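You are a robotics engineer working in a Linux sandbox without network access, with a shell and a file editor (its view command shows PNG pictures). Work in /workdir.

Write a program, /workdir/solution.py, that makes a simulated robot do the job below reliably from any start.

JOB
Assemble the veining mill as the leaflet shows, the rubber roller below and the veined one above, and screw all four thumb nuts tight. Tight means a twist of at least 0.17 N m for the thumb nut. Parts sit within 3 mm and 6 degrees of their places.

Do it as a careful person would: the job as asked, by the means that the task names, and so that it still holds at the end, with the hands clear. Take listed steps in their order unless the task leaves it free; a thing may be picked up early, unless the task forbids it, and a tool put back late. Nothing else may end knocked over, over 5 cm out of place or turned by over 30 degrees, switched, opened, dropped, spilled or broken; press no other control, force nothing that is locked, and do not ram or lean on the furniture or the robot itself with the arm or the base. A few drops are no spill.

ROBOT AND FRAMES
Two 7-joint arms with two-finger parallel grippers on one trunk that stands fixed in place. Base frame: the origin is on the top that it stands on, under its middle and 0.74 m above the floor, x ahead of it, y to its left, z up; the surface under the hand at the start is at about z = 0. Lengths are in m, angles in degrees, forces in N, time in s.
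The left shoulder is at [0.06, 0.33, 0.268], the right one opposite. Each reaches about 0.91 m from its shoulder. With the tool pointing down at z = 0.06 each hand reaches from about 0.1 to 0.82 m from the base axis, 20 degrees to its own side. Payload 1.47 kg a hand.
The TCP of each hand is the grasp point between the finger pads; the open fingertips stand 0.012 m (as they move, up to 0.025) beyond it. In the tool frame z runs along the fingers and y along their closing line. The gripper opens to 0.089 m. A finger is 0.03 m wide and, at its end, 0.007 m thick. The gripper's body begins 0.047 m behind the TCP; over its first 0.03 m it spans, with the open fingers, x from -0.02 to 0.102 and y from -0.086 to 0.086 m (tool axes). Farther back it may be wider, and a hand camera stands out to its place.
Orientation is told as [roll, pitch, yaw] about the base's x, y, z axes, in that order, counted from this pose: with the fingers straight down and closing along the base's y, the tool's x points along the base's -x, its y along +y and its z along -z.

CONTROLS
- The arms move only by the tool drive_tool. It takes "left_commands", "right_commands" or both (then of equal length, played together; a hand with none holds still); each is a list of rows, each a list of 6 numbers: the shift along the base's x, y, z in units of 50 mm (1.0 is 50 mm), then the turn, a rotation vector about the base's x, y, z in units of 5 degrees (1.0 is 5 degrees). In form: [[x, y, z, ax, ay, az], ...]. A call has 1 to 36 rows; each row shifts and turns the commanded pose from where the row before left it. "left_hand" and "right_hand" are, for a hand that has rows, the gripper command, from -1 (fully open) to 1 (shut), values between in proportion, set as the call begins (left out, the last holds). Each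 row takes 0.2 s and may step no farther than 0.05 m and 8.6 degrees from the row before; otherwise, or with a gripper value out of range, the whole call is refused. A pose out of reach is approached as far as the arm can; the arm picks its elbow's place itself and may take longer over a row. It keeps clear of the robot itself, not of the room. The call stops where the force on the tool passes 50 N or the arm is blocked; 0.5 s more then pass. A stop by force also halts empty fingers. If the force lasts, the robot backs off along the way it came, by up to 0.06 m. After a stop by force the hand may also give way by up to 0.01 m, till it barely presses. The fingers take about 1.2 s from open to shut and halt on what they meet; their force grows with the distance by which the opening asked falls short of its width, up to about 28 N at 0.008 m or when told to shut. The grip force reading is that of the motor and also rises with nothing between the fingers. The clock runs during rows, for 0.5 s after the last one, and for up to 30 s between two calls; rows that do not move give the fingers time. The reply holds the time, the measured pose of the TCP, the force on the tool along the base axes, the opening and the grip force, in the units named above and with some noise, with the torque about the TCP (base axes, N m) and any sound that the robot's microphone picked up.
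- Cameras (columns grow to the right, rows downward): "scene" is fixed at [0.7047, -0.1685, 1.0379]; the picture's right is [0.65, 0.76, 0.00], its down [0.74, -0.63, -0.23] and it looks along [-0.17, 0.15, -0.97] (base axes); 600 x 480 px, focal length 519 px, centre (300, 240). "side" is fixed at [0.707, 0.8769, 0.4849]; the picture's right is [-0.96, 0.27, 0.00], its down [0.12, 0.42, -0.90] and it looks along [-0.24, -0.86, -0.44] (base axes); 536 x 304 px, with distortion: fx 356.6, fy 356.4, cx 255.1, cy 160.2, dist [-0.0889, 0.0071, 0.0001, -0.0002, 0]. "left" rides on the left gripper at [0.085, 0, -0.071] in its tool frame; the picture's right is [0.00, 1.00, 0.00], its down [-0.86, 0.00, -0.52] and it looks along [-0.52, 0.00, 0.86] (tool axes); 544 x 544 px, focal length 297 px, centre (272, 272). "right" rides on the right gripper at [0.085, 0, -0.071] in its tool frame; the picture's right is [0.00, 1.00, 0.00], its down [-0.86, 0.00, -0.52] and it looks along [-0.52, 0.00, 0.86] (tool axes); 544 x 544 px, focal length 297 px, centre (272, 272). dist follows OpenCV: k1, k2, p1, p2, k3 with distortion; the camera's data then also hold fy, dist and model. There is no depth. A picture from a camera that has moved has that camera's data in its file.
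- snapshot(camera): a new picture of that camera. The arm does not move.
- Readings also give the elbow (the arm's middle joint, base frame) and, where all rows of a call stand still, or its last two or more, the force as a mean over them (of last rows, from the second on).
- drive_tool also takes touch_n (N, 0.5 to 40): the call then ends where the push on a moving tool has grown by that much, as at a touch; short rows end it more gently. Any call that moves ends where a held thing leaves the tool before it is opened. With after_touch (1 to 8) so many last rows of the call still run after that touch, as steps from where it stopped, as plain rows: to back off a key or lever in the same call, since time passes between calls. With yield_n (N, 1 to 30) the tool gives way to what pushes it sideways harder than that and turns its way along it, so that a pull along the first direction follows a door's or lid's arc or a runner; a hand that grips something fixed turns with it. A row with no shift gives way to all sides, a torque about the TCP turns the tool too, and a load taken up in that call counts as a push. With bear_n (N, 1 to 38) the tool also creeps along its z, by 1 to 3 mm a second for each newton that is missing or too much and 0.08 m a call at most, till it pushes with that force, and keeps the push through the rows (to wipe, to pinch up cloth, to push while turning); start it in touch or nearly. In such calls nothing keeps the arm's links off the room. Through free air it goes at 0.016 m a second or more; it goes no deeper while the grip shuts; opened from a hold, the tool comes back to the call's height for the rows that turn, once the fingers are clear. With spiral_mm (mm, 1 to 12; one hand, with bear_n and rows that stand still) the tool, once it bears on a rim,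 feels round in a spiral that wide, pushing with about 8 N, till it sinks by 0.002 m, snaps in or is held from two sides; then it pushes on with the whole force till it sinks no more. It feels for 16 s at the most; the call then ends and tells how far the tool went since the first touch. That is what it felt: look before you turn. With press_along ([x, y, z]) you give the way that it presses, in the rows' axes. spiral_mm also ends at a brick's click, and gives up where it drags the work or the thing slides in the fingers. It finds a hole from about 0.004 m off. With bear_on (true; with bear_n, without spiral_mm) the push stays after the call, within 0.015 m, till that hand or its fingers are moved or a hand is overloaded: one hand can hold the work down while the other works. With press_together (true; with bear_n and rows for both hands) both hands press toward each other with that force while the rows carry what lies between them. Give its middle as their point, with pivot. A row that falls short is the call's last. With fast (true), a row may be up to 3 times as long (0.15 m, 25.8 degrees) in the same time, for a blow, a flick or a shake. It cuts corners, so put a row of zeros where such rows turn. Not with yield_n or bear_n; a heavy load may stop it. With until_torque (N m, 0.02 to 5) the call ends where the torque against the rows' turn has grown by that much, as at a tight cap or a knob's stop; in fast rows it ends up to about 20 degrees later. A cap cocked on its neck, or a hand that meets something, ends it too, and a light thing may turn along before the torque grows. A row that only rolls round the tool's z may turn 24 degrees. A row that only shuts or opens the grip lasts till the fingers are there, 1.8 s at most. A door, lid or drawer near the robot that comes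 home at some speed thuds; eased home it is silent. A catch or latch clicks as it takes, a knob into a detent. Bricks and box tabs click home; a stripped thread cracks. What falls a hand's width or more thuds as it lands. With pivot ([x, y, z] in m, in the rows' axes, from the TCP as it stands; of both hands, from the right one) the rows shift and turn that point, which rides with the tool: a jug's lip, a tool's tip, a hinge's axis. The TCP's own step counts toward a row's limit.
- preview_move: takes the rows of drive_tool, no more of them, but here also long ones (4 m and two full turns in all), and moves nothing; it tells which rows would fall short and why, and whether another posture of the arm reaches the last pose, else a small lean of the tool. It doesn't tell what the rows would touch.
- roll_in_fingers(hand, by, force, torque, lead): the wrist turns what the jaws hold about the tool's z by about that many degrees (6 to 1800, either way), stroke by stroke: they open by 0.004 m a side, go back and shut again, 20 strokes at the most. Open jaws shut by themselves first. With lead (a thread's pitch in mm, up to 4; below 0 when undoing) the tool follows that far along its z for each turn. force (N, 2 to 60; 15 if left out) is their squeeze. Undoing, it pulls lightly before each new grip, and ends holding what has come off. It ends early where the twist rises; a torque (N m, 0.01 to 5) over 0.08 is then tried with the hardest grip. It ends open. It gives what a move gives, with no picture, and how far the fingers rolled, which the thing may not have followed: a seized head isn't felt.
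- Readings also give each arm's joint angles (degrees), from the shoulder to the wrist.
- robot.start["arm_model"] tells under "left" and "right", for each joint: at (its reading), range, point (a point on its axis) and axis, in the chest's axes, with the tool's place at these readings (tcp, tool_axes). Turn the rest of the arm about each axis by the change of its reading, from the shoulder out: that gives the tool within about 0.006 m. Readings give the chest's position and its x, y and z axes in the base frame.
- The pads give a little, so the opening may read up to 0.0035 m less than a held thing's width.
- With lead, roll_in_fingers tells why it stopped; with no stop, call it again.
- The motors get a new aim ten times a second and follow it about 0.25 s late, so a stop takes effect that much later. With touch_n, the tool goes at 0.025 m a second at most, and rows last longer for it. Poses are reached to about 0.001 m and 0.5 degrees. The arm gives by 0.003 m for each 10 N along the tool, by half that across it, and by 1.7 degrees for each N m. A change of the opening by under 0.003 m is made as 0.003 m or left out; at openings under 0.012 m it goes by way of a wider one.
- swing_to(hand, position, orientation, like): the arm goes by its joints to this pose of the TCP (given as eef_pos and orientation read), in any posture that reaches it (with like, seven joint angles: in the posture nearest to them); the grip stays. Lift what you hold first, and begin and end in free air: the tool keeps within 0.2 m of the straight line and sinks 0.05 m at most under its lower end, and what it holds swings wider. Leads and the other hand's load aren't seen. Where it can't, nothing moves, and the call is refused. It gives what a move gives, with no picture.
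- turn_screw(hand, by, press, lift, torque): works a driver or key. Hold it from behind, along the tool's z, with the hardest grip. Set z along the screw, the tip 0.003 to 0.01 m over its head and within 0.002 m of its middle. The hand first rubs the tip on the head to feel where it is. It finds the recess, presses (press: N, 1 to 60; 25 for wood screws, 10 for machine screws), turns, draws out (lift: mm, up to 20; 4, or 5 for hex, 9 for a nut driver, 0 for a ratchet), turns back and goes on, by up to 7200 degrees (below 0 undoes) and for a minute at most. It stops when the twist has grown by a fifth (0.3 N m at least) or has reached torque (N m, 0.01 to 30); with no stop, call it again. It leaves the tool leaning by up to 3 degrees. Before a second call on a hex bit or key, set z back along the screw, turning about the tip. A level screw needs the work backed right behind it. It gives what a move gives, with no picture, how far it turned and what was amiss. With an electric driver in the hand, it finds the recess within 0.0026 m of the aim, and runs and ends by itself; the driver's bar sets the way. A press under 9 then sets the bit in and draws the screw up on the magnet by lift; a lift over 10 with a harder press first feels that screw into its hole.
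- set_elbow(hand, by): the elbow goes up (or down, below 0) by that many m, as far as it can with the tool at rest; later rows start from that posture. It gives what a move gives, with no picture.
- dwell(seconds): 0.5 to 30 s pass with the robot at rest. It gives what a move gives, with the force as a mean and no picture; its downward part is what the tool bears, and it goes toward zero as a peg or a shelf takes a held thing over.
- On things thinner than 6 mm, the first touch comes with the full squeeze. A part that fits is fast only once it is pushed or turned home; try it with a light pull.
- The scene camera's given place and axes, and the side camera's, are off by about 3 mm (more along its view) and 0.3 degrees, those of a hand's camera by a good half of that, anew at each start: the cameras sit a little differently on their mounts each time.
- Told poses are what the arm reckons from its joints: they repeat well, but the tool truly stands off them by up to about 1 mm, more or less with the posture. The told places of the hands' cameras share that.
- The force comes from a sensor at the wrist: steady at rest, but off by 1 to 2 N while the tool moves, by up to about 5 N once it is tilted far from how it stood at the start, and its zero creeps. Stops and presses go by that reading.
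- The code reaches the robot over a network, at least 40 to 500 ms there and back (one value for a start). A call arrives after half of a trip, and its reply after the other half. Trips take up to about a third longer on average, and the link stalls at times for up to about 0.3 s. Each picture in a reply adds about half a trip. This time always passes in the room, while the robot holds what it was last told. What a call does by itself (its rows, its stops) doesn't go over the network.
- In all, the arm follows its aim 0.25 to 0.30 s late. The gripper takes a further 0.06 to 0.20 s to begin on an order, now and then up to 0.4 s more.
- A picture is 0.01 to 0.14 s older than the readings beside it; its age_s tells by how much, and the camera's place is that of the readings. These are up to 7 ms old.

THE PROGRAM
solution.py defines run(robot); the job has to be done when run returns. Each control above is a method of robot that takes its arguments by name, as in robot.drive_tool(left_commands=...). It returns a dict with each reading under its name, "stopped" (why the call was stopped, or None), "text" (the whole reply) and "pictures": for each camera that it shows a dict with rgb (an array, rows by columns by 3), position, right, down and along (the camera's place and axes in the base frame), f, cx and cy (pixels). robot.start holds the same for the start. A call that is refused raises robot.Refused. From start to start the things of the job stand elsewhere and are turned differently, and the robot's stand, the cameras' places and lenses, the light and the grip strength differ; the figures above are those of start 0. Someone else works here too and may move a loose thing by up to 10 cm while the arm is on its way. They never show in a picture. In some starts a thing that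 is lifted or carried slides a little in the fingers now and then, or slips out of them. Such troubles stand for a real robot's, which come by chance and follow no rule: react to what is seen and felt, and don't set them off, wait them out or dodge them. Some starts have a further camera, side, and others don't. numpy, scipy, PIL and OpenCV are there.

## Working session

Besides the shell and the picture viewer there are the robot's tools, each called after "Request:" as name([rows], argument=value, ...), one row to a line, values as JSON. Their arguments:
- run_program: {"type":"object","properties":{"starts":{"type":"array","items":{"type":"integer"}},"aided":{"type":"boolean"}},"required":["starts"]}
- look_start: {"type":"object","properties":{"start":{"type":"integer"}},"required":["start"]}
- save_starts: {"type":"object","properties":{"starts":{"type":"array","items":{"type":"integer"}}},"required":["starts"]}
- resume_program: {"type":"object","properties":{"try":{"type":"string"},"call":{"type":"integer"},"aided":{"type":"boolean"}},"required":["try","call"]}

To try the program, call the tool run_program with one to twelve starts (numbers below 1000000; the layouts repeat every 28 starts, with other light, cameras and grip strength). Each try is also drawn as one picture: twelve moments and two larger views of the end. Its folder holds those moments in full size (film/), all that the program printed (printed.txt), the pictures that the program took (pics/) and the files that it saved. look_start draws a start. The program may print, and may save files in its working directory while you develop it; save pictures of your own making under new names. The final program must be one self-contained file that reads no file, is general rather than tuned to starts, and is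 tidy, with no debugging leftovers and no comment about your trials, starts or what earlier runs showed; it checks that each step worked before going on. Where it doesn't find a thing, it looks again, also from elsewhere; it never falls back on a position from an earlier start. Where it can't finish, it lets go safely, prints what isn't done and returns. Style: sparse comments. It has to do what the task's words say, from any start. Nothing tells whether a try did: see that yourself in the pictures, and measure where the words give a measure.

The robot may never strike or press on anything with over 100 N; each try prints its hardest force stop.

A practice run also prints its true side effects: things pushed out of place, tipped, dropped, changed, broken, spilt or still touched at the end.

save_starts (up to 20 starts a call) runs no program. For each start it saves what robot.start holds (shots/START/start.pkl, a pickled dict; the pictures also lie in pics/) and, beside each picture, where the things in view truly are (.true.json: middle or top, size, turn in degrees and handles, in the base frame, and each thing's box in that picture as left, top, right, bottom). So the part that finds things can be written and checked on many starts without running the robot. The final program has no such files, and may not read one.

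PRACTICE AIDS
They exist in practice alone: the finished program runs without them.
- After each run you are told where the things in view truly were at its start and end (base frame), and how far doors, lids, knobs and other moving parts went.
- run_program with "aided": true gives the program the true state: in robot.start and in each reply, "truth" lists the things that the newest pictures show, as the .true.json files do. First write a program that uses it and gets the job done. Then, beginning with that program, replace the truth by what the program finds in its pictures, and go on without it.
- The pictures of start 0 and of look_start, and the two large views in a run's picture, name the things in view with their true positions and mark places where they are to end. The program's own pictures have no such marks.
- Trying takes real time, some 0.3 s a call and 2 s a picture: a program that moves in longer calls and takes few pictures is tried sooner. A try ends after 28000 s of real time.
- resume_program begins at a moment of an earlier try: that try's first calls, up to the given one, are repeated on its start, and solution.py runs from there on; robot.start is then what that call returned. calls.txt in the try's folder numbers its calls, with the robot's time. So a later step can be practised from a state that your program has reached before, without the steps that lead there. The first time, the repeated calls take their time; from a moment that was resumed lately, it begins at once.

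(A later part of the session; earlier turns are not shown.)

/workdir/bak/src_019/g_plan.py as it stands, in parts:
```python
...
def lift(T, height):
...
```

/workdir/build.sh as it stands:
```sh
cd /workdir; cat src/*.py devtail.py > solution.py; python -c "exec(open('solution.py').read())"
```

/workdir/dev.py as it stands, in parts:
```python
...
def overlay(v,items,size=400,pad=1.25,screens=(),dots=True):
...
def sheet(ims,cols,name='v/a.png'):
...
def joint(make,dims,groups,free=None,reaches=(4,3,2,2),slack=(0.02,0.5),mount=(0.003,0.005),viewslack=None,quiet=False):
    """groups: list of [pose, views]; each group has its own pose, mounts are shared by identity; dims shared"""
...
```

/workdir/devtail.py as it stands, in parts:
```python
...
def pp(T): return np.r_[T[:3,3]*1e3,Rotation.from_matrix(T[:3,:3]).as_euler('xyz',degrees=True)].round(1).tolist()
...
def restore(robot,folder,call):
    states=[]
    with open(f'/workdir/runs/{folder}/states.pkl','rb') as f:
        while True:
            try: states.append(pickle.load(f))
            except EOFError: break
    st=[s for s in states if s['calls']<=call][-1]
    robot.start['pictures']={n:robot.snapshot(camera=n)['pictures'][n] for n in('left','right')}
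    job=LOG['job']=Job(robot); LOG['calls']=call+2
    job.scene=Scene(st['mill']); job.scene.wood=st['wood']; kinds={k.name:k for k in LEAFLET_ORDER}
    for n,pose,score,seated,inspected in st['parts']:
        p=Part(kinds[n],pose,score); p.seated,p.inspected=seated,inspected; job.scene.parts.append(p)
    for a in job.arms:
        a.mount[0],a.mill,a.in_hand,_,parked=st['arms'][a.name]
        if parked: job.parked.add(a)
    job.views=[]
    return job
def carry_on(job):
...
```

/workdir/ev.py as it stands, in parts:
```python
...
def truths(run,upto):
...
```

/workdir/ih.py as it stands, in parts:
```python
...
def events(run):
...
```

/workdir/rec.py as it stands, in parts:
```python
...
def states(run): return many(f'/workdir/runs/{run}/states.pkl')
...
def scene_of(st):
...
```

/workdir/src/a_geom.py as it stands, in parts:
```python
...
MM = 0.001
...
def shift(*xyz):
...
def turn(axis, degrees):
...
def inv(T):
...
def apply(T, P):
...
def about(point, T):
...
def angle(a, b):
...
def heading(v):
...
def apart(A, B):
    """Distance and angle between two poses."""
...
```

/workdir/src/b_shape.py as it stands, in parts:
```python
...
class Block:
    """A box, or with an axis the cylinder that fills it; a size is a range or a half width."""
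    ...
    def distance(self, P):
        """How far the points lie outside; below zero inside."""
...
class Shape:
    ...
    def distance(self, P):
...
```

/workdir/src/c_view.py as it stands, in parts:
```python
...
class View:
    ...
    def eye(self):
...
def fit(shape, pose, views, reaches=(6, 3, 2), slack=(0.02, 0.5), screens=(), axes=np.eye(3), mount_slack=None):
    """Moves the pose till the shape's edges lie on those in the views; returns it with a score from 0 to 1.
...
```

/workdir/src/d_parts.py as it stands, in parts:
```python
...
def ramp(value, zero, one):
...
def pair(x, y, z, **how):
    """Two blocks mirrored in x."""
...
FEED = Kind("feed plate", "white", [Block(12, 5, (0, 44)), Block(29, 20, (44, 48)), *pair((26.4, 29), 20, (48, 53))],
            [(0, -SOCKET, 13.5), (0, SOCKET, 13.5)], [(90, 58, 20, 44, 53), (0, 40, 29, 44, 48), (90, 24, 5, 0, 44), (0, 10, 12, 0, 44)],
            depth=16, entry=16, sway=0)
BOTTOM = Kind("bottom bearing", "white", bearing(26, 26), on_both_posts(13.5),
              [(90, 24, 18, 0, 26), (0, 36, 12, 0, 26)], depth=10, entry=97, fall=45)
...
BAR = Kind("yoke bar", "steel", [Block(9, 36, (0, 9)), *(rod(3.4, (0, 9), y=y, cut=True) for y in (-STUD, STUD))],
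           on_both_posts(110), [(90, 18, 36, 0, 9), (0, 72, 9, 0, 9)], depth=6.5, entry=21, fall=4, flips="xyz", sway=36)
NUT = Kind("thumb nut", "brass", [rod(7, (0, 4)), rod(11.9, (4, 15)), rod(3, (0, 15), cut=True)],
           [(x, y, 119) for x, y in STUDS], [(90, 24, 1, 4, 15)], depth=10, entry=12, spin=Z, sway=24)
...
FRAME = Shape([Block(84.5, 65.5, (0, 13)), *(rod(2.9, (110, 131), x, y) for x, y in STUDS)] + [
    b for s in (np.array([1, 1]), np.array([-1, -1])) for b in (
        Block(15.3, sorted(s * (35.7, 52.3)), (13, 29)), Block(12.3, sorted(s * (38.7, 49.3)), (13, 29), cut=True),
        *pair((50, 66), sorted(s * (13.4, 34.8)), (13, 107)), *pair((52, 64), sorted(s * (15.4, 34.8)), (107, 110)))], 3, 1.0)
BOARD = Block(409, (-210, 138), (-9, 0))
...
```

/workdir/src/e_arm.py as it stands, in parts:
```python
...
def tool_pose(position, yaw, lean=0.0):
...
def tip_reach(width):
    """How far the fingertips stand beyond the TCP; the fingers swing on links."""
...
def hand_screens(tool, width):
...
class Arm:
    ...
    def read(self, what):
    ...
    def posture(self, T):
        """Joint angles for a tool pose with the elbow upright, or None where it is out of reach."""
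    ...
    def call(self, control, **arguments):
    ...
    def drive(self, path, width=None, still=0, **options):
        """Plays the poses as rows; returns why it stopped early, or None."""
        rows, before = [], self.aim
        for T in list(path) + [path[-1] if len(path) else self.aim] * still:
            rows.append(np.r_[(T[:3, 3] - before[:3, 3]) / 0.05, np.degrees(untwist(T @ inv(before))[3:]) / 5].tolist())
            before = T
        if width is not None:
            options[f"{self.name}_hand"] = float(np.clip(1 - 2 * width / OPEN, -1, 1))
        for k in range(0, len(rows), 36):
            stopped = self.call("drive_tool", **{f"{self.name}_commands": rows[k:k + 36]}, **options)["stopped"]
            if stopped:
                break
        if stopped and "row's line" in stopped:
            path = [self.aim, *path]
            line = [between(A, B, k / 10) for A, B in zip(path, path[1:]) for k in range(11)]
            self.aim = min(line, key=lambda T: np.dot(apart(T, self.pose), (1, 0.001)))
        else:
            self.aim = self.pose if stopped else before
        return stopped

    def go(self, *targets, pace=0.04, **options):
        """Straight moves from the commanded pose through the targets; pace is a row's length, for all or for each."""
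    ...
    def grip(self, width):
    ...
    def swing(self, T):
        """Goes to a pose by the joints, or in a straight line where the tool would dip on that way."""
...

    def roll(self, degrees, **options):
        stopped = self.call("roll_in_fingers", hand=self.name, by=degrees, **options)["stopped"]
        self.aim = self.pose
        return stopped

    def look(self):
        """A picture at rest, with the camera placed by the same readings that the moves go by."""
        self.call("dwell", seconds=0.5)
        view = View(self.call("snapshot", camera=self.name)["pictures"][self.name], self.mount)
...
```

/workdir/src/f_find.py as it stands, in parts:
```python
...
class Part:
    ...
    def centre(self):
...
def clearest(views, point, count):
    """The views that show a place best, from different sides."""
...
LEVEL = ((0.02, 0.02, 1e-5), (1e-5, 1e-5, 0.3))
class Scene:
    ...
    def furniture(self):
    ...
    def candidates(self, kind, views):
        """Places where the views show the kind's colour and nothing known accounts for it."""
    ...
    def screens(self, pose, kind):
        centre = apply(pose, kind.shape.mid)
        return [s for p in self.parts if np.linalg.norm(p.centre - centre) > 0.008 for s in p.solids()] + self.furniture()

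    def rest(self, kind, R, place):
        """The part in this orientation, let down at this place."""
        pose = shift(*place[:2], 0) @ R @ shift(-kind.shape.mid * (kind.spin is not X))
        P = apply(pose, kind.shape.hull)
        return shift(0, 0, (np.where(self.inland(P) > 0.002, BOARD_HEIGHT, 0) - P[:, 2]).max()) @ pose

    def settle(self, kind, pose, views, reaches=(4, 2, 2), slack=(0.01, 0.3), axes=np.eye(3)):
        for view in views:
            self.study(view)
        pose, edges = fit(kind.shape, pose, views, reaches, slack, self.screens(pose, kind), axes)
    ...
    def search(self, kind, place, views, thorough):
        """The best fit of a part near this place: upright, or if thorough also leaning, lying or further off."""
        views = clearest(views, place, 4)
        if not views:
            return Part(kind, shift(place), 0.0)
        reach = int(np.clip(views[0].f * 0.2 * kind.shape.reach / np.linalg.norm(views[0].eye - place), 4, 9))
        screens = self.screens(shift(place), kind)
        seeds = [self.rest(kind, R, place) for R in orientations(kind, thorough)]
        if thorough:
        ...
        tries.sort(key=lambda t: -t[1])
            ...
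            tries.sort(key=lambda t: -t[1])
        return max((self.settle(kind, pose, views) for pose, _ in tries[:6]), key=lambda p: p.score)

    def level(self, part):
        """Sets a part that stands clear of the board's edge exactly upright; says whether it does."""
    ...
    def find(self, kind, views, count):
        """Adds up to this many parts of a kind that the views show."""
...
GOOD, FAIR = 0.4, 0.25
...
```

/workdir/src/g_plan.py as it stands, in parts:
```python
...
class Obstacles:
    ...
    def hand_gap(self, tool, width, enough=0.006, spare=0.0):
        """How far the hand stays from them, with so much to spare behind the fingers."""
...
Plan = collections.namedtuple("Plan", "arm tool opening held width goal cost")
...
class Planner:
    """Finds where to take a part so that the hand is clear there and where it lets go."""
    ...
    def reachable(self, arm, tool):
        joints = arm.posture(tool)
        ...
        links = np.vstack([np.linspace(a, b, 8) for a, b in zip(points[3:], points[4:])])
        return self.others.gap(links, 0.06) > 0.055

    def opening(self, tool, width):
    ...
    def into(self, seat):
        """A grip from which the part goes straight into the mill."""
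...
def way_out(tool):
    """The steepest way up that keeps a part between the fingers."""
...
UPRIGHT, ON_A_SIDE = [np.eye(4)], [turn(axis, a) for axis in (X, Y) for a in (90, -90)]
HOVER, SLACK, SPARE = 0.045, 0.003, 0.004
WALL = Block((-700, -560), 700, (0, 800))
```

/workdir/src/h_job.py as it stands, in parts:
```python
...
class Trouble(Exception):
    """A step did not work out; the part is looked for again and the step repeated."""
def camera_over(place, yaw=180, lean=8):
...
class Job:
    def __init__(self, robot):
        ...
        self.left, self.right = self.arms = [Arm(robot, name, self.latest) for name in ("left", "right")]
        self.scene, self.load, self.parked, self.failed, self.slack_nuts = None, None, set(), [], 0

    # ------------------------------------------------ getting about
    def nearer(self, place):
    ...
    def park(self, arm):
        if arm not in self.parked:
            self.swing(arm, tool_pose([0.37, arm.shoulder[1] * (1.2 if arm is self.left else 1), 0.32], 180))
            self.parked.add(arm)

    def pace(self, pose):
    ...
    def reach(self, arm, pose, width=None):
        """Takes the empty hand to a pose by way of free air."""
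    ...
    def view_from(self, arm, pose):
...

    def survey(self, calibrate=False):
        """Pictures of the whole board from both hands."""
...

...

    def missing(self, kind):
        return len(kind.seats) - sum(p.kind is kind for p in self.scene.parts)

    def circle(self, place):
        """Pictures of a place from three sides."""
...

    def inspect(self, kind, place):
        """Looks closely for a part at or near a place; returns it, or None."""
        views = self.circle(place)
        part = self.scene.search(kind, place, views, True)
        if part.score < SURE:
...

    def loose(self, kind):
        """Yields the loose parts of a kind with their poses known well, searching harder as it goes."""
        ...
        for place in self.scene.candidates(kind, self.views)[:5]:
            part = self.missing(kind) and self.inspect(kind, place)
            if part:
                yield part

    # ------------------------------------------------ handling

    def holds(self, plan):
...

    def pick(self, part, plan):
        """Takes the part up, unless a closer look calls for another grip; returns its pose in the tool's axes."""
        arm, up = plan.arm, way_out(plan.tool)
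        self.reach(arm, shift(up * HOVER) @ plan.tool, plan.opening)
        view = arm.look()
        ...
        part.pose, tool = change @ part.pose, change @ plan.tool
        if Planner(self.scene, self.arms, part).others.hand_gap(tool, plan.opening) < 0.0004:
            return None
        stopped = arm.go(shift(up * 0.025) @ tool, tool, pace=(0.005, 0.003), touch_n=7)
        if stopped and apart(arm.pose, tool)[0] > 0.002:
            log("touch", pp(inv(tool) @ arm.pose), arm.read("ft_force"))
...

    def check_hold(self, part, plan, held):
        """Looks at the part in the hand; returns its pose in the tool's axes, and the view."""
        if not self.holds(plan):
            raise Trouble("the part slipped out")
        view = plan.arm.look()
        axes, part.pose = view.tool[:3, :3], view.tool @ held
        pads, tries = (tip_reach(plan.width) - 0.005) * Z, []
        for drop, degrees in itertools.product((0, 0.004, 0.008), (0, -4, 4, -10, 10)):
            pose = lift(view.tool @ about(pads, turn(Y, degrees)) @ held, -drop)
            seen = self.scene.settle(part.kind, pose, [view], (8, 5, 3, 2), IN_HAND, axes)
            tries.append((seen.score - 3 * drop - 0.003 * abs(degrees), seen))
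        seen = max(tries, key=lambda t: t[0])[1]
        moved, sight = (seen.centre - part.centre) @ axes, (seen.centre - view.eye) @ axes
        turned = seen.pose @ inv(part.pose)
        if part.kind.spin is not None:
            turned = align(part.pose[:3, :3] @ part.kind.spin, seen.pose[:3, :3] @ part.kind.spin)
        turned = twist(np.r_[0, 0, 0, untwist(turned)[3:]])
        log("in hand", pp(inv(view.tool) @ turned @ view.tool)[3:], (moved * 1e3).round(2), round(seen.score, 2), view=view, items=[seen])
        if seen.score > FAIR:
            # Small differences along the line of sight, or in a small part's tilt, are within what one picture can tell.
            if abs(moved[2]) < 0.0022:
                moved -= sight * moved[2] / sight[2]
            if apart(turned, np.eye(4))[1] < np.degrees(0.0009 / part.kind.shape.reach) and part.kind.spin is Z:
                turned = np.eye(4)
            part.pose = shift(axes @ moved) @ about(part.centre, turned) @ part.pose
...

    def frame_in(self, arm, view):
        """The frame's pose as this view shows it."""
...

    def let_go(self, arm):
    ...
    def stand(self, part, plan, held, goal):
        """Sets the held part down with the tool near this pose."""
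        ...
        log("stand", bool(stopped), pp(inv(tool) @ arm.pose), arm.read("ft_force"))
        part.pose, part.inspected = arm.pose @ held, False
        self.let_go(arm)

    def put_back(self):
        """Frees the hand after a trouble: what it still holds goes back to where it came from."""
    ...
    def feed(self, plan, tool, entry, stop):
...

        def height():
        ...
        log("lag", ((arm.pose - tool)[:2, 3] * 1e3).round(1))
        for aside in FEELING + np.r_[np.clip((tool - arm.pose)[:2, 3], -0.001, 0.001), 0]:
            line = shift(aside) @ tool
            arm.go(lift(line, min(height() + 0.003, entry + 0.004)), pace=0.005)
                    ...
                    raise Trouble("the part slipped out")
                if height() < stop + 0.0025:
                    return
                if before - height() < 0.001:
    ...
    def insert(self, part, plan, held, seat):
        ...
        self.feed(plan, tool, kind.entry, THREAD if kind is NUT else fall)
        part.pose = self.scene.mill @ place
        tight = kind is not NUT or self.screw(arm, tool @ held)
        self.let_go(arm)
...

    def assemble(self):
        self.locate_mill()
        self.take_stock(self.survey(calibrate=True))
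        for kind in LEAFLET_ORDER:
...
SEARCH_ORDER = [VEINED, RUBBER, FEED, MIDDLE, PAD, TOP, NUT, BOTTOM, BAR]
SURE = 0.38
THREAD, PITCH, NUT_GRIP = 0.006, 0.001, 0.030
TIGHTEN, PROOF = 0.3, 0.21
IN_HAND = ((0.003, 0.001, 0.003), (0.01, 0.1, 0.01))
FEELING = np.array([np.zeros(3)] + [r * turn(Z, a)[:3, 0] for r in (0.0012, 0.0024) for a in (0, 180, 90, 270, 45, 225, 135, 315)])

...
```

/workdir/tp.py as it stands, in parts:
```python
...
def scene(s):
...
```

View /workdir/v/a.png

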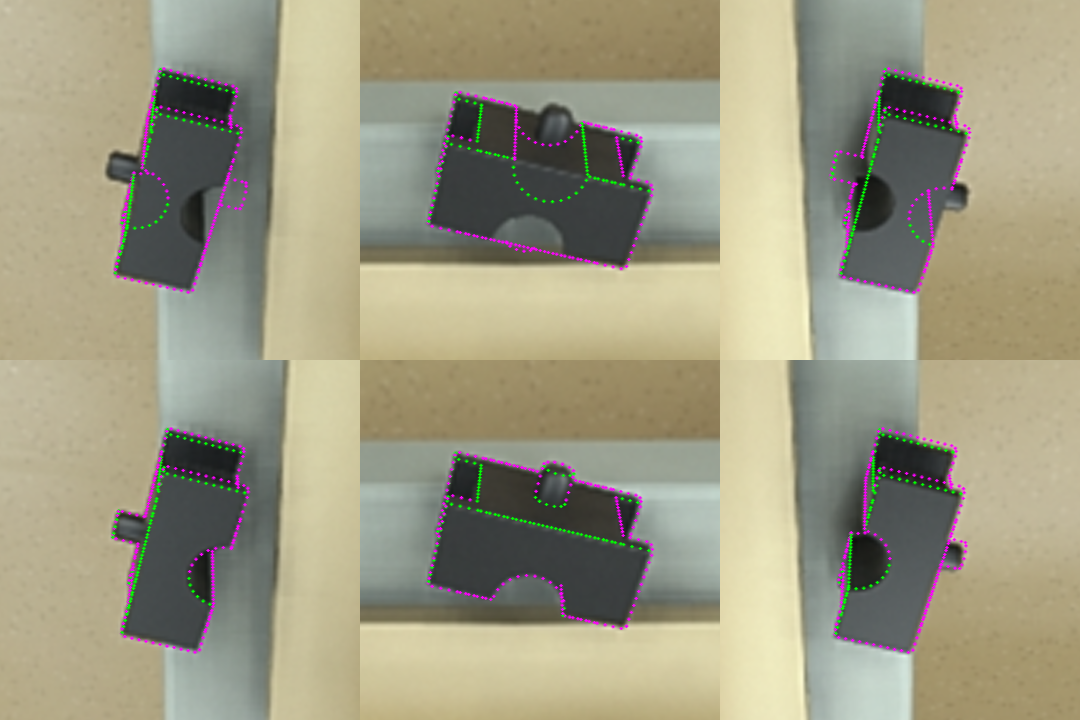

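```bash
cd /workdir; cp -r src bak/src_024; python - <<'E'
import re
def sub(f,a,b):
    s=open(f).read(); assert s.count(a)==1,(f,a,s.count(a)); open(f,'w').write(s.replace(a,b))
F='src/f_find.py'
sub(F,'''        centre = apply(pose, kind.shape.mid)
        return [s for p in self.parts if np.linalg.norm(p.centre - centre) > 0.008 for s in p.solids()] + self.furniture()
''','''        centre = apply(pose, kind.shape.mid)
        others = [p for p in self.parts if p.kind is not kind or np.linalg.norm(p.centre - centre) > 0.012]
        return [s for p in others for s in p.solids()] + self.furniture()

    def overlap(self, part):
        """How deep a part would reach into the board or into the known parts."""
        P, solids = apply(part.pose, part.kind.rough.skin), [s for p in self.parts for s in p.solids()] + [(self.mill, BOARD)]
        return -min(block.distance(apply(inv(T), P)).min() for T, block in solids)

    def on_frame(self, part):
        return (np.abs(apply(inv(self.mill), part.centre)) < FRAME.hi)[:2].all()
''')
sub(F,'''        return max((self.settle(kind, pose, views) for pose, _ in tries[:6]), key=lambda p: p.score)
''','''        parts = [self.settle(kind, pose, views) for pose, _ in tries[:6]]
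        best, body = max(parts, key=lambda p: p.score), max(kind.shape.solids, key=lambda b: b.half.prod())
        parts.append(self.settle(kind, best.pose @ about(body.mid, turn(Y, 180)), views))
        for part in parts:
            part.score -= 0.3 * ramp(self.overlap(part), 0.002, 0.005)
        return max(parts, key=lambda p: p.score)
''')
G='src/g_plan.py'
sub(G,'''        return self.others.gap(links, 0.06) > 0.055
''','''        return np.abs(links[:, 1] - arm.shoulder[1]).max() < ACROSS and self.others.gap(links, 0.06) > 0.055
''')
sub(G,'''HOVER, SLACK, SPARE = 0.045, 0.003, 0.004
''','''HOVER, SLACK, SPARE = 0.045, 0.003, 0.004
ACROSS = 0.52  # how far an arm works to the side of its shoulder
''')
A='src/e_arm.py'
sub(A,'''    def roll(self, degrees, **options):
        stopped = self.call("roll_in_fingers", hand=self.name, by=degrees, **options)["stopped"]
        self.aim = self.pose
        return stopped
''','''    def roll(self, degrees, **options):
        """Winds the open hand back, so that one stroke of the wrist does it, and turns what is between the fingers."""
        back = self.read("joint angles")[6] - 125
        self.drive([self.aim @ turn(Z, a) for a in np.linspace(0, back, int(abs(back) / 22) + 2)[1:]])
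        stopped = self.call("roll_in_fingers", hand=self.name, by=degrees, **options)["stopped"]
        self.aim = self.pose
        return stopped or ""
''')
H='src/h_job.py'
sub(H,'''        if stopped:
            raise Trouble(f"the arm did not get there ({stopped})")
''','''        if stopped or apart(arm.pose, pose)[0] > 0.008:
            log("reach", stopped, pp(arm.pose), pp(pose))
            raise Trouble("the arm did not get there")
''')
sub(H,'''            self.swing(arm, tool_pose([0.37, arm.shoulder[1] * (1.2 if arm is self.left else 1), 0.32], 180))
            self.parked.add(arm)
''','''            if self.swing(arm, tool_pose([0.37, arm.shoulder[1] * (1.2 if arm is self.left else 1), 0.32], 180)):
                raise Trouble("an arm could not get out of the way")
            self.parked.add(arm)
''')
s=open(H).read()
a=s.index('    def survey(self'); b=s.index('    def missing(self')
s=s[:a]+'''    def survey(self):
        """Pictures of the whole board from both hands, each time from other places; the first set also measures the cameras."""
        views, mill, aside = [], self.scene.mill, (0, 0.04, -0.04)[self.surveys % 3]
        for arm, xs in ((self.right, (-0.35, -0.22, -0.08)), (self.left, (0.38, 0.22, 0.06))):
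            places = [(x + aside, y, 0.29) for k, x in enumerate(xs) for y in (0, -0.18)[::(-1) ** k]]
            poses = [camera_over(apply(mill, np.array(place))) for place in places]
            own = [self.view_from(arm, pose) for pose in poses if arm.posture(pose) is not None]
            if not self.surveys:
                own += [self.view_from(arm, tool_pose(apply(mill, 0.19 * Z), yaw)) for yaw in (90, 180, 270)]
                arm.mill, score = fit(FRAME, mill, own, (14, 10, 6, 4, 2, 2), LEVEL, mount_slack=(0.003, 0.005))
                log("calib", arm.name, pp(arm.mill), pp(arm.mount[0]), score)
                if score < FAIR:
                    raise Trouble("the frame does not look as the leaflet shows it")
                self.scene.mill = arm.mill
            views += own
        self.surveys += 1
        return views

    def take_stock(self):
        """Finds all loose parts anew, with a close look at the doubtful ones and wherever a missing one may be."""
        views = self.survey()
        self.scene.parts = [p for p in self.scene.parts if p.seated or p.inspected and self.scene.on_frame(p)]
        for kind in SEARCH_ORDER:
            for part in self.scene.find(kind, views, self.missing(kind)):
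                part.inspected = part.score > SURE and (self.scene.level(part) or kind.spin is X)
                log("found", kind.name, part.centre.round(4), round(part.tilt), round(part.score, 2), part.inspected)
        for part in [p for p in self.scene.parts if p.score < DOUBTFUL and not p.seated]:
            self.verify(part)
        for kind in filter(self.missing, SEARCH_ORDER):
            for place in self.scene.candidates(kind, views)[:5]:
                if self.missing(kind):
                    self.inspect(kind, place)

'''+s[b:]
a=s.index('    def loose(self'); b=s.index('    # ------------------------------------------------ handling')
s=s[:a]+'''    def verify(self, part):
        """The part with its pose known well, or None if it is not there."""
        if part.inspected:
            return part
        views = self.circle(part.centre)
        self.scene.parts.remove(part)
        return self.inspect(part.kind, part.centre, views)

    def loose(self, kind):
        """Yields the loose parts of a kind; if they are used up and one is missing, it searches the board again."""
        for again in (False, True):
            if again and not self.missing(kind):
                return
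            if again:
                self.take_stock()
            parts = [p for p in self.scene.parts if p.kind is kind and not p.seated]
            yield from filter(None, map(self.verify, sorted(parts, key=lambda p: not p.inspected)))

'''+s[b:]
a=s.index('    def check_hold(self'); b=s.index('    def frame_in(self')
s=s[:a]+'''    def check_hold(self, part, plan, held):
        """Looks whether the part has slid down or turned between the pads; returns its pose in the tool's axes, and the view."""
        if not self.holds(plan):
            raise Trouble("the part slipped out")
        view = plan.arm.look()
        view.screens = hand_screens(view.tool, plan.width + 0.004)
        kind, across, down = part.kind, view.tool[:3, 1], -way_out(view.tool)
        axes, part.pose = np.array([np.cross(across, down), across, down]).T, view.tool @ held
        pads, tries = apply(view.tool, (tip_reach(plan.width) - 0.005) * Z), []
        for drop, (degrees, play) in itertools.product((0, 0.003, 0.006), [(0, 0.0002)] + [(a, 0.1) for a in (0, -5, 5, -12, 12)]):
            pose = shift(down * drop) @ about(pads, turn(across, degrees)) @ part.pose
            seen = self.scene.settle(kind, pose, [view], (6, 4, 2, 2), ((0.00003, 0.001, 0.003), (0.002, play, 0.002)), axes)
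            slid, turned = abs((seen.centre - part.centre) @ down), apart(seen.pose, part.pose)[1]
            tries.append((seen.score - 12 * slid - 0.004 * turned - 0.08 * (play > 0.01 and kind.spin is not X), seen))
        seen = max(tries, key=lambda t: t[0])[1]
        moved, sight = (seen.centre - part.centre) @ axes, (seen.centre - view.eye) @ axes
        log("in hand", pp(inv(view.tool) @ seen.pose @ inv(held))[3:], (moved * 1e3).round(2), round(seen.score, 2), view=view, items=[seen])
        if seen.score > FAIR:
            # One picture cannot tell a slight slide from a slight offset across it.
            part.pose = lift(seen.pose, 0) if moved[2] > 0.0018 else shift(
                axes @ (-0.5 * np.clip(sight[0] / sight[2], -1, 1) * moved[2], 0, -moved[2])) @ seen.pose
        return inv(view.tool) @ part.pose, view

'''+s[b:]
a=s.index('        part.pose = self.scene.mill @ place\n        tight'); b=s.index('    def assemble(self')
s=s[:a]+'''        if kind is NUT:
            off = self.fasten(arm, part, place, tool @ held)
        else:
            self.let_go(arm)
            off = self.check_seat(arm, part, place)
        if np.linalg.norm(off) > NEAR:
            part.inspected = True
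            raise Trouble("the part is not in its place")
        part.seated = True

    def check_seat(self, arm, part, place):
        """Looks whether the part sits in its place; returns how far from there it shows."""
        kind, view, part.pose = part.kind, arm.look(), self.scene.mill @ place
        home = Part(kind, self.frame_in(arm, view) @ place)

        def at(height, views):
            part.pose = lift(home.pose, height)
            return self.scene.settle(kind, part.pose, views, (8, 5, 3, 2), ((0.0007, 0.0007, 0.005), 0.02))

        def in_place(seen):
            return np.linalg.norm(seen.centre - home.centre) < NEAR

        seen = at(0, [view])
        log("seated", pp(inv(home.pose) @ seen.pose), round(seen.score, 2), view=view, items=[seen])
        if seen.score < FAIR or not in_place(seen):
            views = self.circle(home.centre)
            tries = [at(height, views) for height in np.arange(0, kind.entry + 0.01, 0.005)]
            seen = max(tries, key=lambda p: p.score + 0.1 * in_place(p))
            log("seated again", pp(inv(home.pose) @ seen.pose), [round(float(p.score), 2) for p in tries], view=views[0], items=[seen])
            if seen.score < FAIR:
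                strays = self.scene.find(kind, views, 1)
                self.scene.parts = [p for p in self.scene.parts if p not in strays]
                seen = max(strays + [seen], key=lambda p: p.score)
        if seen.score < SURE or in_place(seen):
            part.pose = self.scene.mill @ place
            return np.zeros(3)
        part.pose = seen.pose
        return seen.centre - home.centre

    def fasten(self, arm, part, place, nut):
        """Screws a nut down till it has taken the torque and is seen on its bar; returns how far beside its stud it is."""
        self.load, gap = None, THREAD
        arm.grip(NUT_OPEN)
        for again in range(3):
            if again:
                self.reach(arm, tool_pose(apply(nut, (NUT_GRIP + 0.05) * Z), 180), NUT_OPEN)
            tight = self.screw(arm, nut, gap)
            arm.grip(NUT_OPEN)
            arm.go(lift(arm.aim, 0.05))
            off = self.check_seat(arm, part, place)
            if np.linalg.norm(off[:2]) > NEAR or tight and off[2] < NEAR:
                return off
            gap = np.clip(off[2], 0, THREAD)
        self.slack_nuts += 1
        return np.zeros(3)

    def screw(self, arm, nut, gap):
        """Runs a nut down to this pose, half a turn at a time, and tightens it; says whether it took the torque."""
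        def stroke(height, degrees, **options):
            arm.go(tool_pose(apply(nut, (NUT_GRIP + max(0, height)) * Z), heading(-arm.aim[:3, 0])))
            stopped = arm.roll(degrees, **options)
            log("stroke", round(height * 1e3, 1), options, stopped[:30], self.latest["fingers rolled"], ((arm.pose - nut)[:3, 3] * 1e3).round(1), arm.read("joint angles")[[0, 6]])
            return stopped

        strokes = (stroke(height, 180, lead=PITCH / MM, torque=SNUG) for height in np.arange(gap, -THREAD, -PITCH / 2))
        if "twist" not in next(filter(None, strokes), ""):
            return False
        for _ in range(4):
            stroke(0, 70, torque=TIGHTEN)
            if "twist" in stroke(0, 70, torque=PROOF):
                return True
        return False

    # ------------------------------------------------ the steps

    def planner(self, part):
        return Planner(self.scene, self.nearer(part.centre), part, self.failed)

    def choose(self, kind, seat):
        """A part and a plan that seats it, or else one that brings that nearer; says which it is."""
        blocked = []
        strays = [p for p in self.scene.parts if p.inspected and not p.seated and self.scene.on_frame(p)]
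        for part in strays or self.loose(kind):
            direct = self.planner(part).into(seat)
            awkward = direct is None or angle(direct.tool[:3, 2], -Z) > 40
            plan = awkward and self.planner(part).aside(UPRIGHT) or direct
            log("plan", kind.name, bool(direct), plan and (plan.arm.name, round(float(plan.cost), 1), round(float(plan.opening), 3), pp(plan.tool), pp(inv(plan.held)), pp(plan.goal)))
            if plan:
                return part, plan, plan is direct
            blocked.append(part)
        for part in (p for p in blocked if p in self.scene.parts):
            near = [p for p in self.scene.parts if p is not part and not p.seated
                    and np.linalg.norm(p.centre - part.centre) < p.kind.shape.reach + kind.shape.reach + 0.025]
            near = [(p, UPRIGHT) for p in map(self.verify, near) if p]
            for other, rests in [(part, ON_A_SIDE)] * int(part.tilt > 100) + near + [(part, ON_A_SIDE)]:
                plan = self.planner(other).aside(rests)
                log("detour", other.kind.name, len(rests), plan and (plan.arm.name, round(float(plan.cost), 1), pp(plan.tool), pp(inv(plan.held)), pp(plan.goal)))
                if plan:
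                    return other, plan, False
            part.inspected = part in strays
        raise Trouble(f"there is no room to take the {kind.name}" if blocked else f"no {kind.name} is to be seen")

    def install(self, kind, seat):
        reason, self.failed = "it could not be gripped", []
        for _ in range(12):
            plan = None
            try:
                part, plan, direct = self.choose(kind, seat)
                held = self.pick(part, plan)
                if held is not None and direct:
                    return self.insert(part, plan, held, seat)
                if held is not None:
                    self.stand(part, plan, held, plan.goal)
            except (Trouble, self.robot.Refused) as trouble:
                log("trouble", trouble)
                reason = trouble
                self.put_back()
                self.failed += [plan.tool] if plan else []
        raise Trouble(f"a {kind.name} could not be fitted: {reason}")

'''+s[b:]
open(H,'w').write(s)
sub(H,'self.take_stock(self.survey(calibrate=True))','self.take_stock()')
sub(H,'lift(seen.pose, 0) if','seen.pose if')
sub(H,'''        self.scene, self.load, self.parked, self.failed, self.slack_nuts = None, None, set(), [], 0
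''','''        self.scene, self.load, self.parked, self.failed = None, None, set(), []
        self.surveys = self.slack_nuts = 0
''')
sub(H,'''    def inspect(self, kind, place):
        """Looks closely for a part at or near a place; returns it, or None."""
        views = self.circle(place)
''','''    def inspect(self, kind, place, views):
        """Searches close views of a place for a part there or near it; returns it, or None."""
''')
sub(H,'self.inspect(kind, place)\n','self.inspect(kind, place, self.circle(place))\n')
sub(H,'''        arm, up = plan.arm, way_out(plan.tool)
''','''        arm, up, part.inspected = plan.arm, way_out(plan.tool), False
''')
sub(H,'''        if Planner(self.scene, self.arms, part).others.hand_gap(tool, plan.opening) < 0.0004:
            return None
''','''        if self.planner(part).others.hand_gap(tool, plan.opening) < 0.0004:
            part.inspected = True
            return None
''')
sub(H,'if stopped and apart(arm.pose, tool)[0] > 0.002:','if apart(arm.pose, tool)[0] > (0.002 if stopped else 0.004):')
sub(H,'part.pose, part.inspected = arm.pose @ held, False','part.pose = arm.pose @ held')
sub(H,'''SURE = 0.38
THREAD, PITCH, NUT_GRIP = 0.006, 0.001, 0.030
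TIGHTEN, PROOF = 0.3, 0.21
IN_HAND = ((0.003, 0.001, 0.003), (0.01, 0.1, 0.01))
''','''SURE, DOUBTFUL, NEAR = 0.38, 0.35, 0.003
THREAD, PITCH, NUT_GRIP, NUT_OPEN = 0.006, 0.001, 0.030, 0.035
SNUG, TIGHTEN, PROOF = 0.12, 0.3, 0.21
''')
sub(H,'''        for aside in FEELING + np.r_[np.clip((tool - arm.pose)[:2, 3], -0.001, 0.001), 0]:
''','''        for tried, aside in enumerate(FEELING + np.r_[np.clip((tool - arm.pose)[:2, 3], -0.001, 0.001), 0]):
''')
sub(H,'''                if height() < stop + 0.0025:
''','''                if height() < stop + 0.0025 or tried > 2 and height() < min(stop + 0.005, entry - 0.006):
''')
sub('devtail.py','    job.views=[]\n','    job.surveys=1\n')
E
cat > quick.py <<'E'
def _screw(self,arm,nut,gap):
    arm.go(tool_pose(apply(nut,(NUT_GRIP+gap)*Z),heading(-arm.aim[:3,0]))); arm.roll(100,lead=1.0,torque=0.12); return True
Job.screw=_screw
_cs=Job.check_seat
def _check(self,arm,part,place):
    return _cs(self,arm,part,lift(place,0.0057) if part.kind is NUT else place)
Job.check_seat=_check
E
sh build.sh; cat > ih3.py <<'E'
__name__='x'; exec(open('/workdir/ih.py').read())
LAST=[]
def log(*a,**k): LAST[:]=a
for run in sys.argv[1:]:
    for e in events(run):
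        if '63' in run and e['call']>600: continue
        job=Job.__new__(Job); job.scene=e['scene']; job.holds=lambda p:True
        class A: look=staticmethod(lambda:e['view'])
        part=Part(e['kind'],np.eye(4)); t=time.time(); h,_=job.check_hold(part,Plan(A,None,None,None,e['width'],None,0),e['held'])
        d=(apply(h,e['kind'].shape.mid)-apply(e['held'],e['kind'].shape.mid))*1e3; r=pp(h@inv(e['held']))[4]
        if np.abs(d).max()>0.45 or abs(r)>0.3 or e['truth'] and np.abs(e['truth'][0]).max()>1.6: print(run[9:],e['call'],e['hand'][0],e['kind'].name[:6],e['truth'] and (e['truth'][0][[0,2]].tolist(),e['truth'][1]),'|',d.round(1),r,LAST[2:],round(time.time()-t,1),flush=True)
E
(OMP_NUM_THREADS=1 python ih3.py 024_start1 024_start59 > o1.txt &  OMP_NUM_THREADS=1 python ih3.py 024_start21 024_start63 > o2.txt; wait); cat o1.txt o2.txt | sed -E 's/ +/ /g; s/np.float64//; s/array//'
```

```text
1 136 r feed p ([-0.4, -0.3], 0) | [ 0.5 -0.2 0. ] 0.0 [([-0. , -0.24, 1.41]), (0.31)] 0.3
1 242 r feed p ([-0.5, 3.2], 1) | [ 0.3 -0.5 3.8] 0.0 [([-0. , -0.52, 3.83]), (0.5)] 0.3
1 318 r feed p ([-0.5, 3.2], 1) | [ 0.3 -0.3 3.8] 0.0 [([-0.01, -0.27, 3.81]), (0.42)] 0.3
59 94 r feed p ([-0.6, 0.0], 0) | [-1.3 -0.1 2. ] 0.6 [([-1.46, -0.11, 1.85]), (0.43)] 0.3
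59 114 l feed p ([-0.3, -0.0], 0) | [0.5 0.2 0. ] 1.6 [([-0. , 0.21, 1.48]), (0.45)] 0.3
59 533 l thumb ([-1.0, -0.3], 1) | [-0.2 0.1 0. ] 2.2 [([-0.2 , 0.08, 0.05]), (0.69)] 0.2
21 105 l feed p ([-1.2, 2.9], 2) | [0.3 0.1 3.4] -0.0 [([-0. , 0.12, 3.43]), (0.34)] 0.4
21 401 l top be ([1.9, 5.9], 168) | [ 0. -0.6 -0. ] -0.0 [([-0. , -0.64, 0.08]), (0.26)] 0.2
21 576 l thumb None | [-0.1 0.1 -0. ] 2.3 [([-0.28, 0.11, 0.34]), (0.63)] 0.2
21 630 l thumb ([-0.0, -0.1], 1) | [0. 0.1 0. ] 2.1 [([-0.22, 0.09, 0.54]), (0.63)] 0.2
63 93 l feed p ([-1.5, 0.3], 0) | [-0.6 0.3 0.1] 0.5 [([-1.45, 0.27, 1.74]), (0.51)] 0.3
63 335 r veined ([0.7, -1.2], 0) | [-0.4 -0.4 -0. ] -0.4 [([-0.01, -0.36, -0.85]), (0.39)] 0.5
63 461 l yoke b ([-0.4, -0.3], 36) | [-2. 0.2 1.6] -1.3 [([-0.82, 0.25, 2.42]), (0.54)] 0.2
```

```bash
cd /workdir; cat > t.py <<'E'
__name__='x'; exec(open('/workdir/ih.py').read())
def make(L=20,z0=44,z1=48,ri=26.4,st=5,sw=12,ro=29,top=53,RL=20):
    return Shape([Block(sw,st,(0,z0)),Block(ro,L,(z0,z1)),*pair((ri,ro),RL,(z1,top))],2.0,0.5)
groups=[]; ims=[]
for run in ('024_start59','024_start63','024_start21','024_start1'):
    for e in events(run):
        if e['kind'] is FEED and abs(e['truth'][0][2])<1.5:
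            v=e['view']; v.screens=hand_screens(v.tool,0.062); groups.append([v.tool@e['held'],[v]])
print(len(groups))
for g in groups[:4]: ims.append(overlay(g[1][0],[(FEED.shape,g[0])],size=450,pad=1.1))
sh,d=joint(make,dict(L=20,z0=44,z1=48,ri=26.4,st=5,sw=12,ro=29,top=53,RL=20),groups,free=['L','z0','z1','ri','st','sw','ro','top'],reaches=(3,3,2,2),slack=(0.0001,0.001),mount=None)
for g in groups[:4]: ims.append(overlay(g[1][0],[(sh,g[0])],size=450,pad=1.1,dots=False))
sheet(ims,4)
E
OMP_NUM_THREADS=1 python t.py
```

```text
9
{'L': 19.83, 'z0': 43.78, 'z1': 47.05, 'ri': 26.19, 'st': 4.07, 'sw': 12.16, 'ro': 28.62, 'top': 53.05, 'RL': 20.0} 0.581
```

View /workdir/v/a.png

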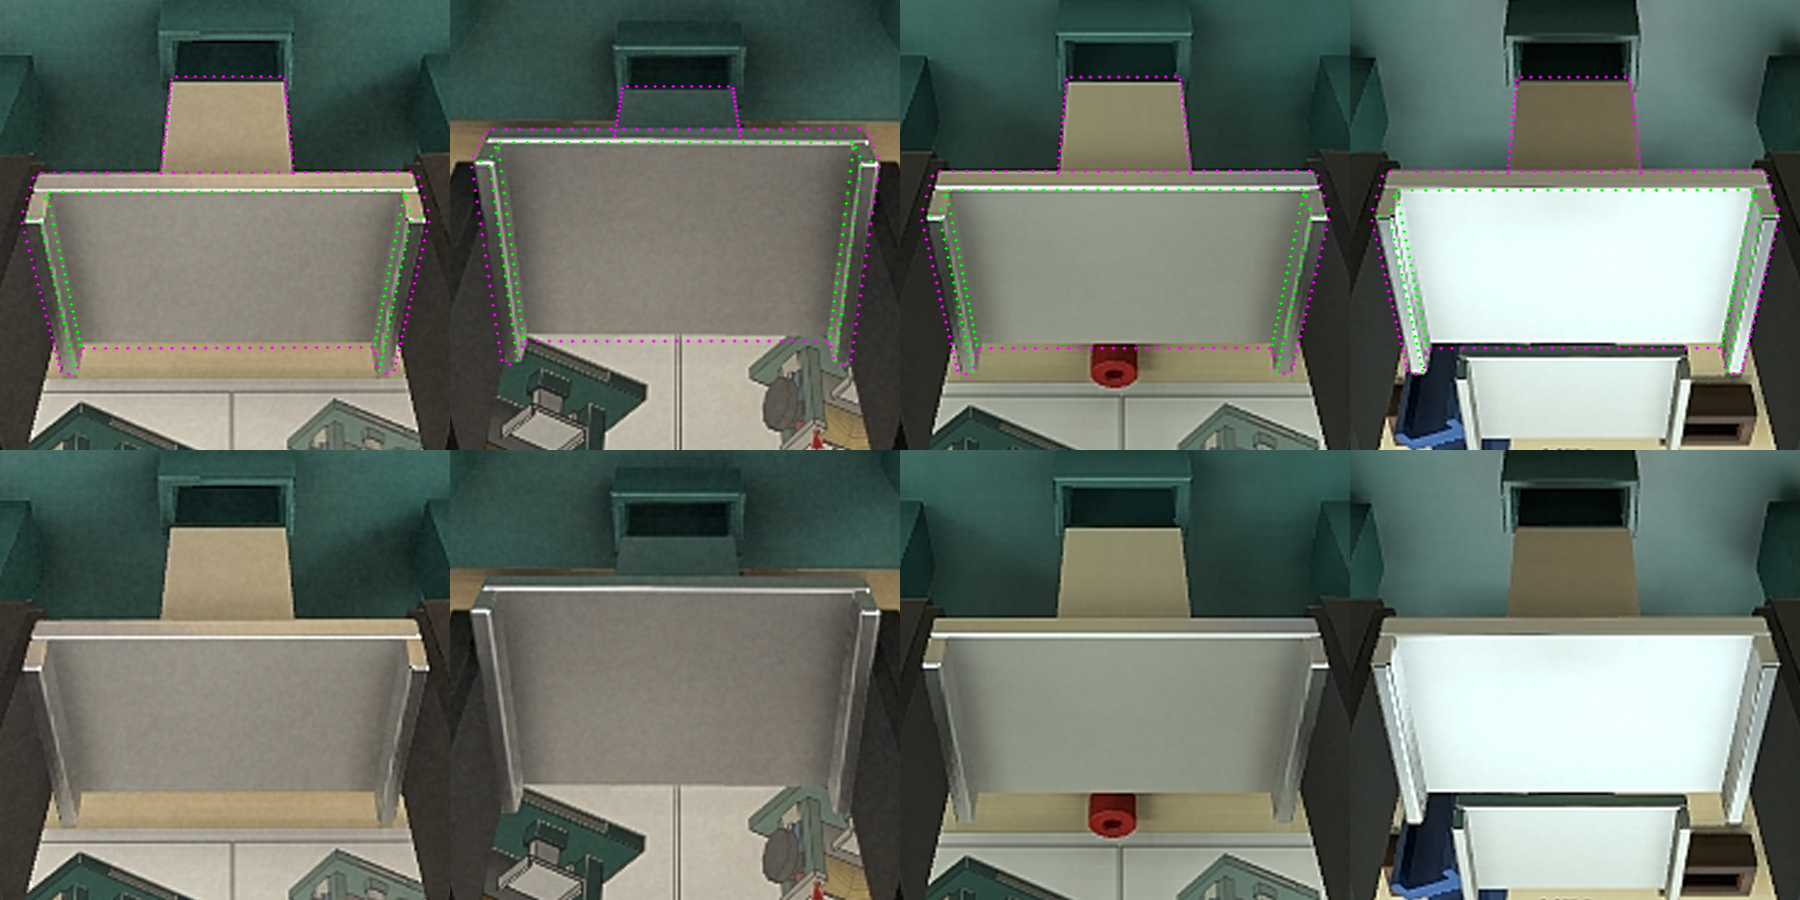

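```bash
cd /workdir; cat > ed.py <<'E'
def sub(f,a,b):
    f='/workdir/'+{'F':'src/f_find.py','G':'src/g_plan.py','A':'src/e_arm.py','H':'src/h_job.py','D':'src/d_parts.py','V':'src/c_view.py'}.get(f,f)
    s=open(f).read(); assert s.count(a)==1,(f,a,s.count(a)); open(f,'w').write(s.replace(a,b))
E
python - <<'E'
from ed import sub
sub('D','[Block(12, 5, (0, 44)), Block(29, 20, (44, 48)), *pair((26.4, 29), 20, (48, 53))]','[Block(12, 4.2, (0, 44)), Block(28.7, 19.9, (44, 47)), *pair((26.2, 28.7), 19.9, (47, 53))]')
sub('D','(0, 40, 29, 44, 48)','(0, 40, 29, 44, 47)')
sub('H','''            tries.append((seen.score - 12 * slid - 0.004 * turned - 0.08 * (play > 0.01 and kind.spin is not X), seen))
''','''            if play < 0.01 or turned > 3.5 or kind.spin is X:
                tries.append((seen.score - 12 * slid - 0.004 * turned - 0.08 * (play > 0.01 and kind.spin is not X), seen))
''')
E
(OMP_NUM_THREADS=1 python ih3.py 024_start1 024_start59 > o1.txt &  OMP_NUM_THREADS=1 python ih3.py 024_start21 024_start63 > o2.txt; wait); cat o1.txt o2.txt | sed -E 's/ +/ /g; s/np.float64//; s/array//'
(OMP_NUM_THREADS=1 python ev.py 024_start1 021_start5{7,8,9} 021_start6{0,1,3} > o1.txt &  OMP_NUM_THREADS=1 python ev.py 024_start21 021_start6{6,7,8} 021_start7{0,1,2} > o2.txt; wait); cat o1.txt o2.txt
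```

```text
1 242 r feed p ([-0.5, 3.2], 1) | [ 0.3 -0.4 3.1] -0.0 [([ 0. , -0.44, 3.07]), (0.51)] 0.4
1 318 r feed p ([-0.5, 3.2], 1) | [ 0.3 -0.3 3. ] -0.0 [([ 0. , -0.33, 3.05]), (0.41)] 0.3
21 105 l feed p ([-1.2, 2.9], 2) | [0.3 0.2 3.6] -0.0 [([0. , 0.15, 3.66]), (0.29)] 0.4
21 401 l top be ([1.9, 5.9], 168) | [ 0. -0.6 -0. ] -0.0 [([-0. , -0.64, 0.08]), (0.26)] 0.3
63 335 r veined ([0.7, -1.2], 0) | [-0.4 -0.4 -0. ] -0.4 [([-0.01, -0.36, -0.85]), (0.39)] 0.6
024_start1 truth 16:  | yoke bar ranks [0, 2] | yoke bar [0.3  0.44] s0.35 t12 1mm 58s
021_start57 truth 16:  | yoke bar [0.3  0.44] s0.35 t12 1mm 52s
021_start58 truth 16:  21s
021_start59 truth 16:  | bottom bearing [0.61 0.39] s0.38 t178 1mm 47s
021_start60 truth 16:  28s
021_start61 truth 16:  | bottom bearing ranks [0, 2] | bottom bearing [0.63 0.05] s0.25 t2 2mm | yoke bar [0.63 0.4 ] s0.25 t1 2mm 57s
021_start63 truth 16:  | veined roller [ 0.41 -0.23] s0.37 t0 1mm | rubber roller [ 0.49 -0.32] s0.36 t0 1mm | bottom bearing [ 0.59 -0.12] s0.38 t0 1mm 97s
024_start21 truth 16:  | yoke bar ranks [0, 2] 32s
021_start66 truth 16:  | bottom bearing [ 0.63 -0.02] s0.38 t1 2mm 47s
021_start67 truth 16:  27s
021_start68 truth 16:  | feed plate [ 0.55 -0.02] s0.39 t1 4mm | feed plate [0.62 0.12] s0.37 t1 3mm | yoke bar [0.3  0.38] s0.36 t4 2mm 75s
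021_start70 truth 16:  30s
021_start71 truth 16:  42s
021_start72 truth 16:  | bottom bearing ranks [0, 2] 35s
```

```bash
cd /workdir; cat > t.py <<'E'
__name__='x'; exec(open('/workdir/ev.py').read())
ims=[]
for run,kind in (('021_start68',FEED),('021_start61',BOTTOM),('021_start61',BAR)):
    st=states(run)[0]; sc=scene_of(st); M={h:[st['arms'][h][0]] for h in('left','right')}
    V=views(run,lambda c:c<=st['calls'],M); sc.parts=[p for p in sc.parts if p.kind is not kind]; Tr=truths(run,st['calls'])
    got=sc.find(kind,V,2)
    for p in got: print(run,kind.name,p.centre,round(p.tilt,1),round(p.score,2),[(t['centre'],t['tilt']) for t in Tr if np.linalg.norm(p.centre-t['centre'])<0.02])
    p=min(got,key=lambda p:p.score) if kind is not FEED else got[0]
    ims+=[overlay(v,[(kind.shape,p.pose)],size=330,pad=1.5) for v in clearest(V,p.centre,4)]
sheet(ims,4)
for run,a,b in (('024_start1',358,370),('024_start1',380,404),('024_start1',464,476),('024_start21',190,221)):
    st=[s for s in states(run) if s['calls']<=a][-1]; sc=scene_of(st); V=views(run,lambda c:a<=c<=b)[-3:]
    c=np.mean([v.tool[:3,3] for v in V],0); c[2]=0.02
    sc.parts=[p for p in sc.parts if p.kind is not BOTTOM and p.kind is not BAR]
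    p=sc.search(BOTTOM,c,V,True); q=sc.settle(BOTTOM,p.pose@about(BOTTOM.shape.mid,turn(Y,180)),V); print(run,a,p.centre,round(p.tilt),round(p.score,2),round(q.score,2))
E
OMP_NUM_THREADS=1 python t.py
```

```text
021_start68 feed plate [ 0.5508 -0.0192  0.033 ] 1.3 0.39 [([0.549, -0.02, 0.036], 0)]
021_start68 feed plate [0.6231 0.1215 0.0337] 1.1 0.37 [([0.622, 0.12, 0.036], 0)]
021_start61 bottom bearing [0.6248 0.2371 0.0219] 0.4 0.44 [([0.624, 0.237, 0.022], 0)]
021_start61 bottom bearing [0.6311 0.0509 0.0206] 2.5 0.25 [([0.632, 0.051, 0.022], 0)]
021_start61 yoke bar [0.423  0.2408 0.0129] 2.3 0.52 [([0.422, 0.241, 0.014], 0)]
021_start61 yoke bar [0.6254 0.4022 0.0141] 0.7 0.25 [([0.627, 0.401, 0.014], 0)]
024_start1 358 [0.2873 0.2681 0.025 ] 17 0.08 0.04
024_start1 380 [0.6013 0.3821 0.0215] 1 0.54 0.48
024_start1 464 [0.2952 0.2652 0.0212] 178 -0.28 -0.31
024_start21 190 [ 0.6427 -0.0214  0.0193] 23 0.59 0.58
```

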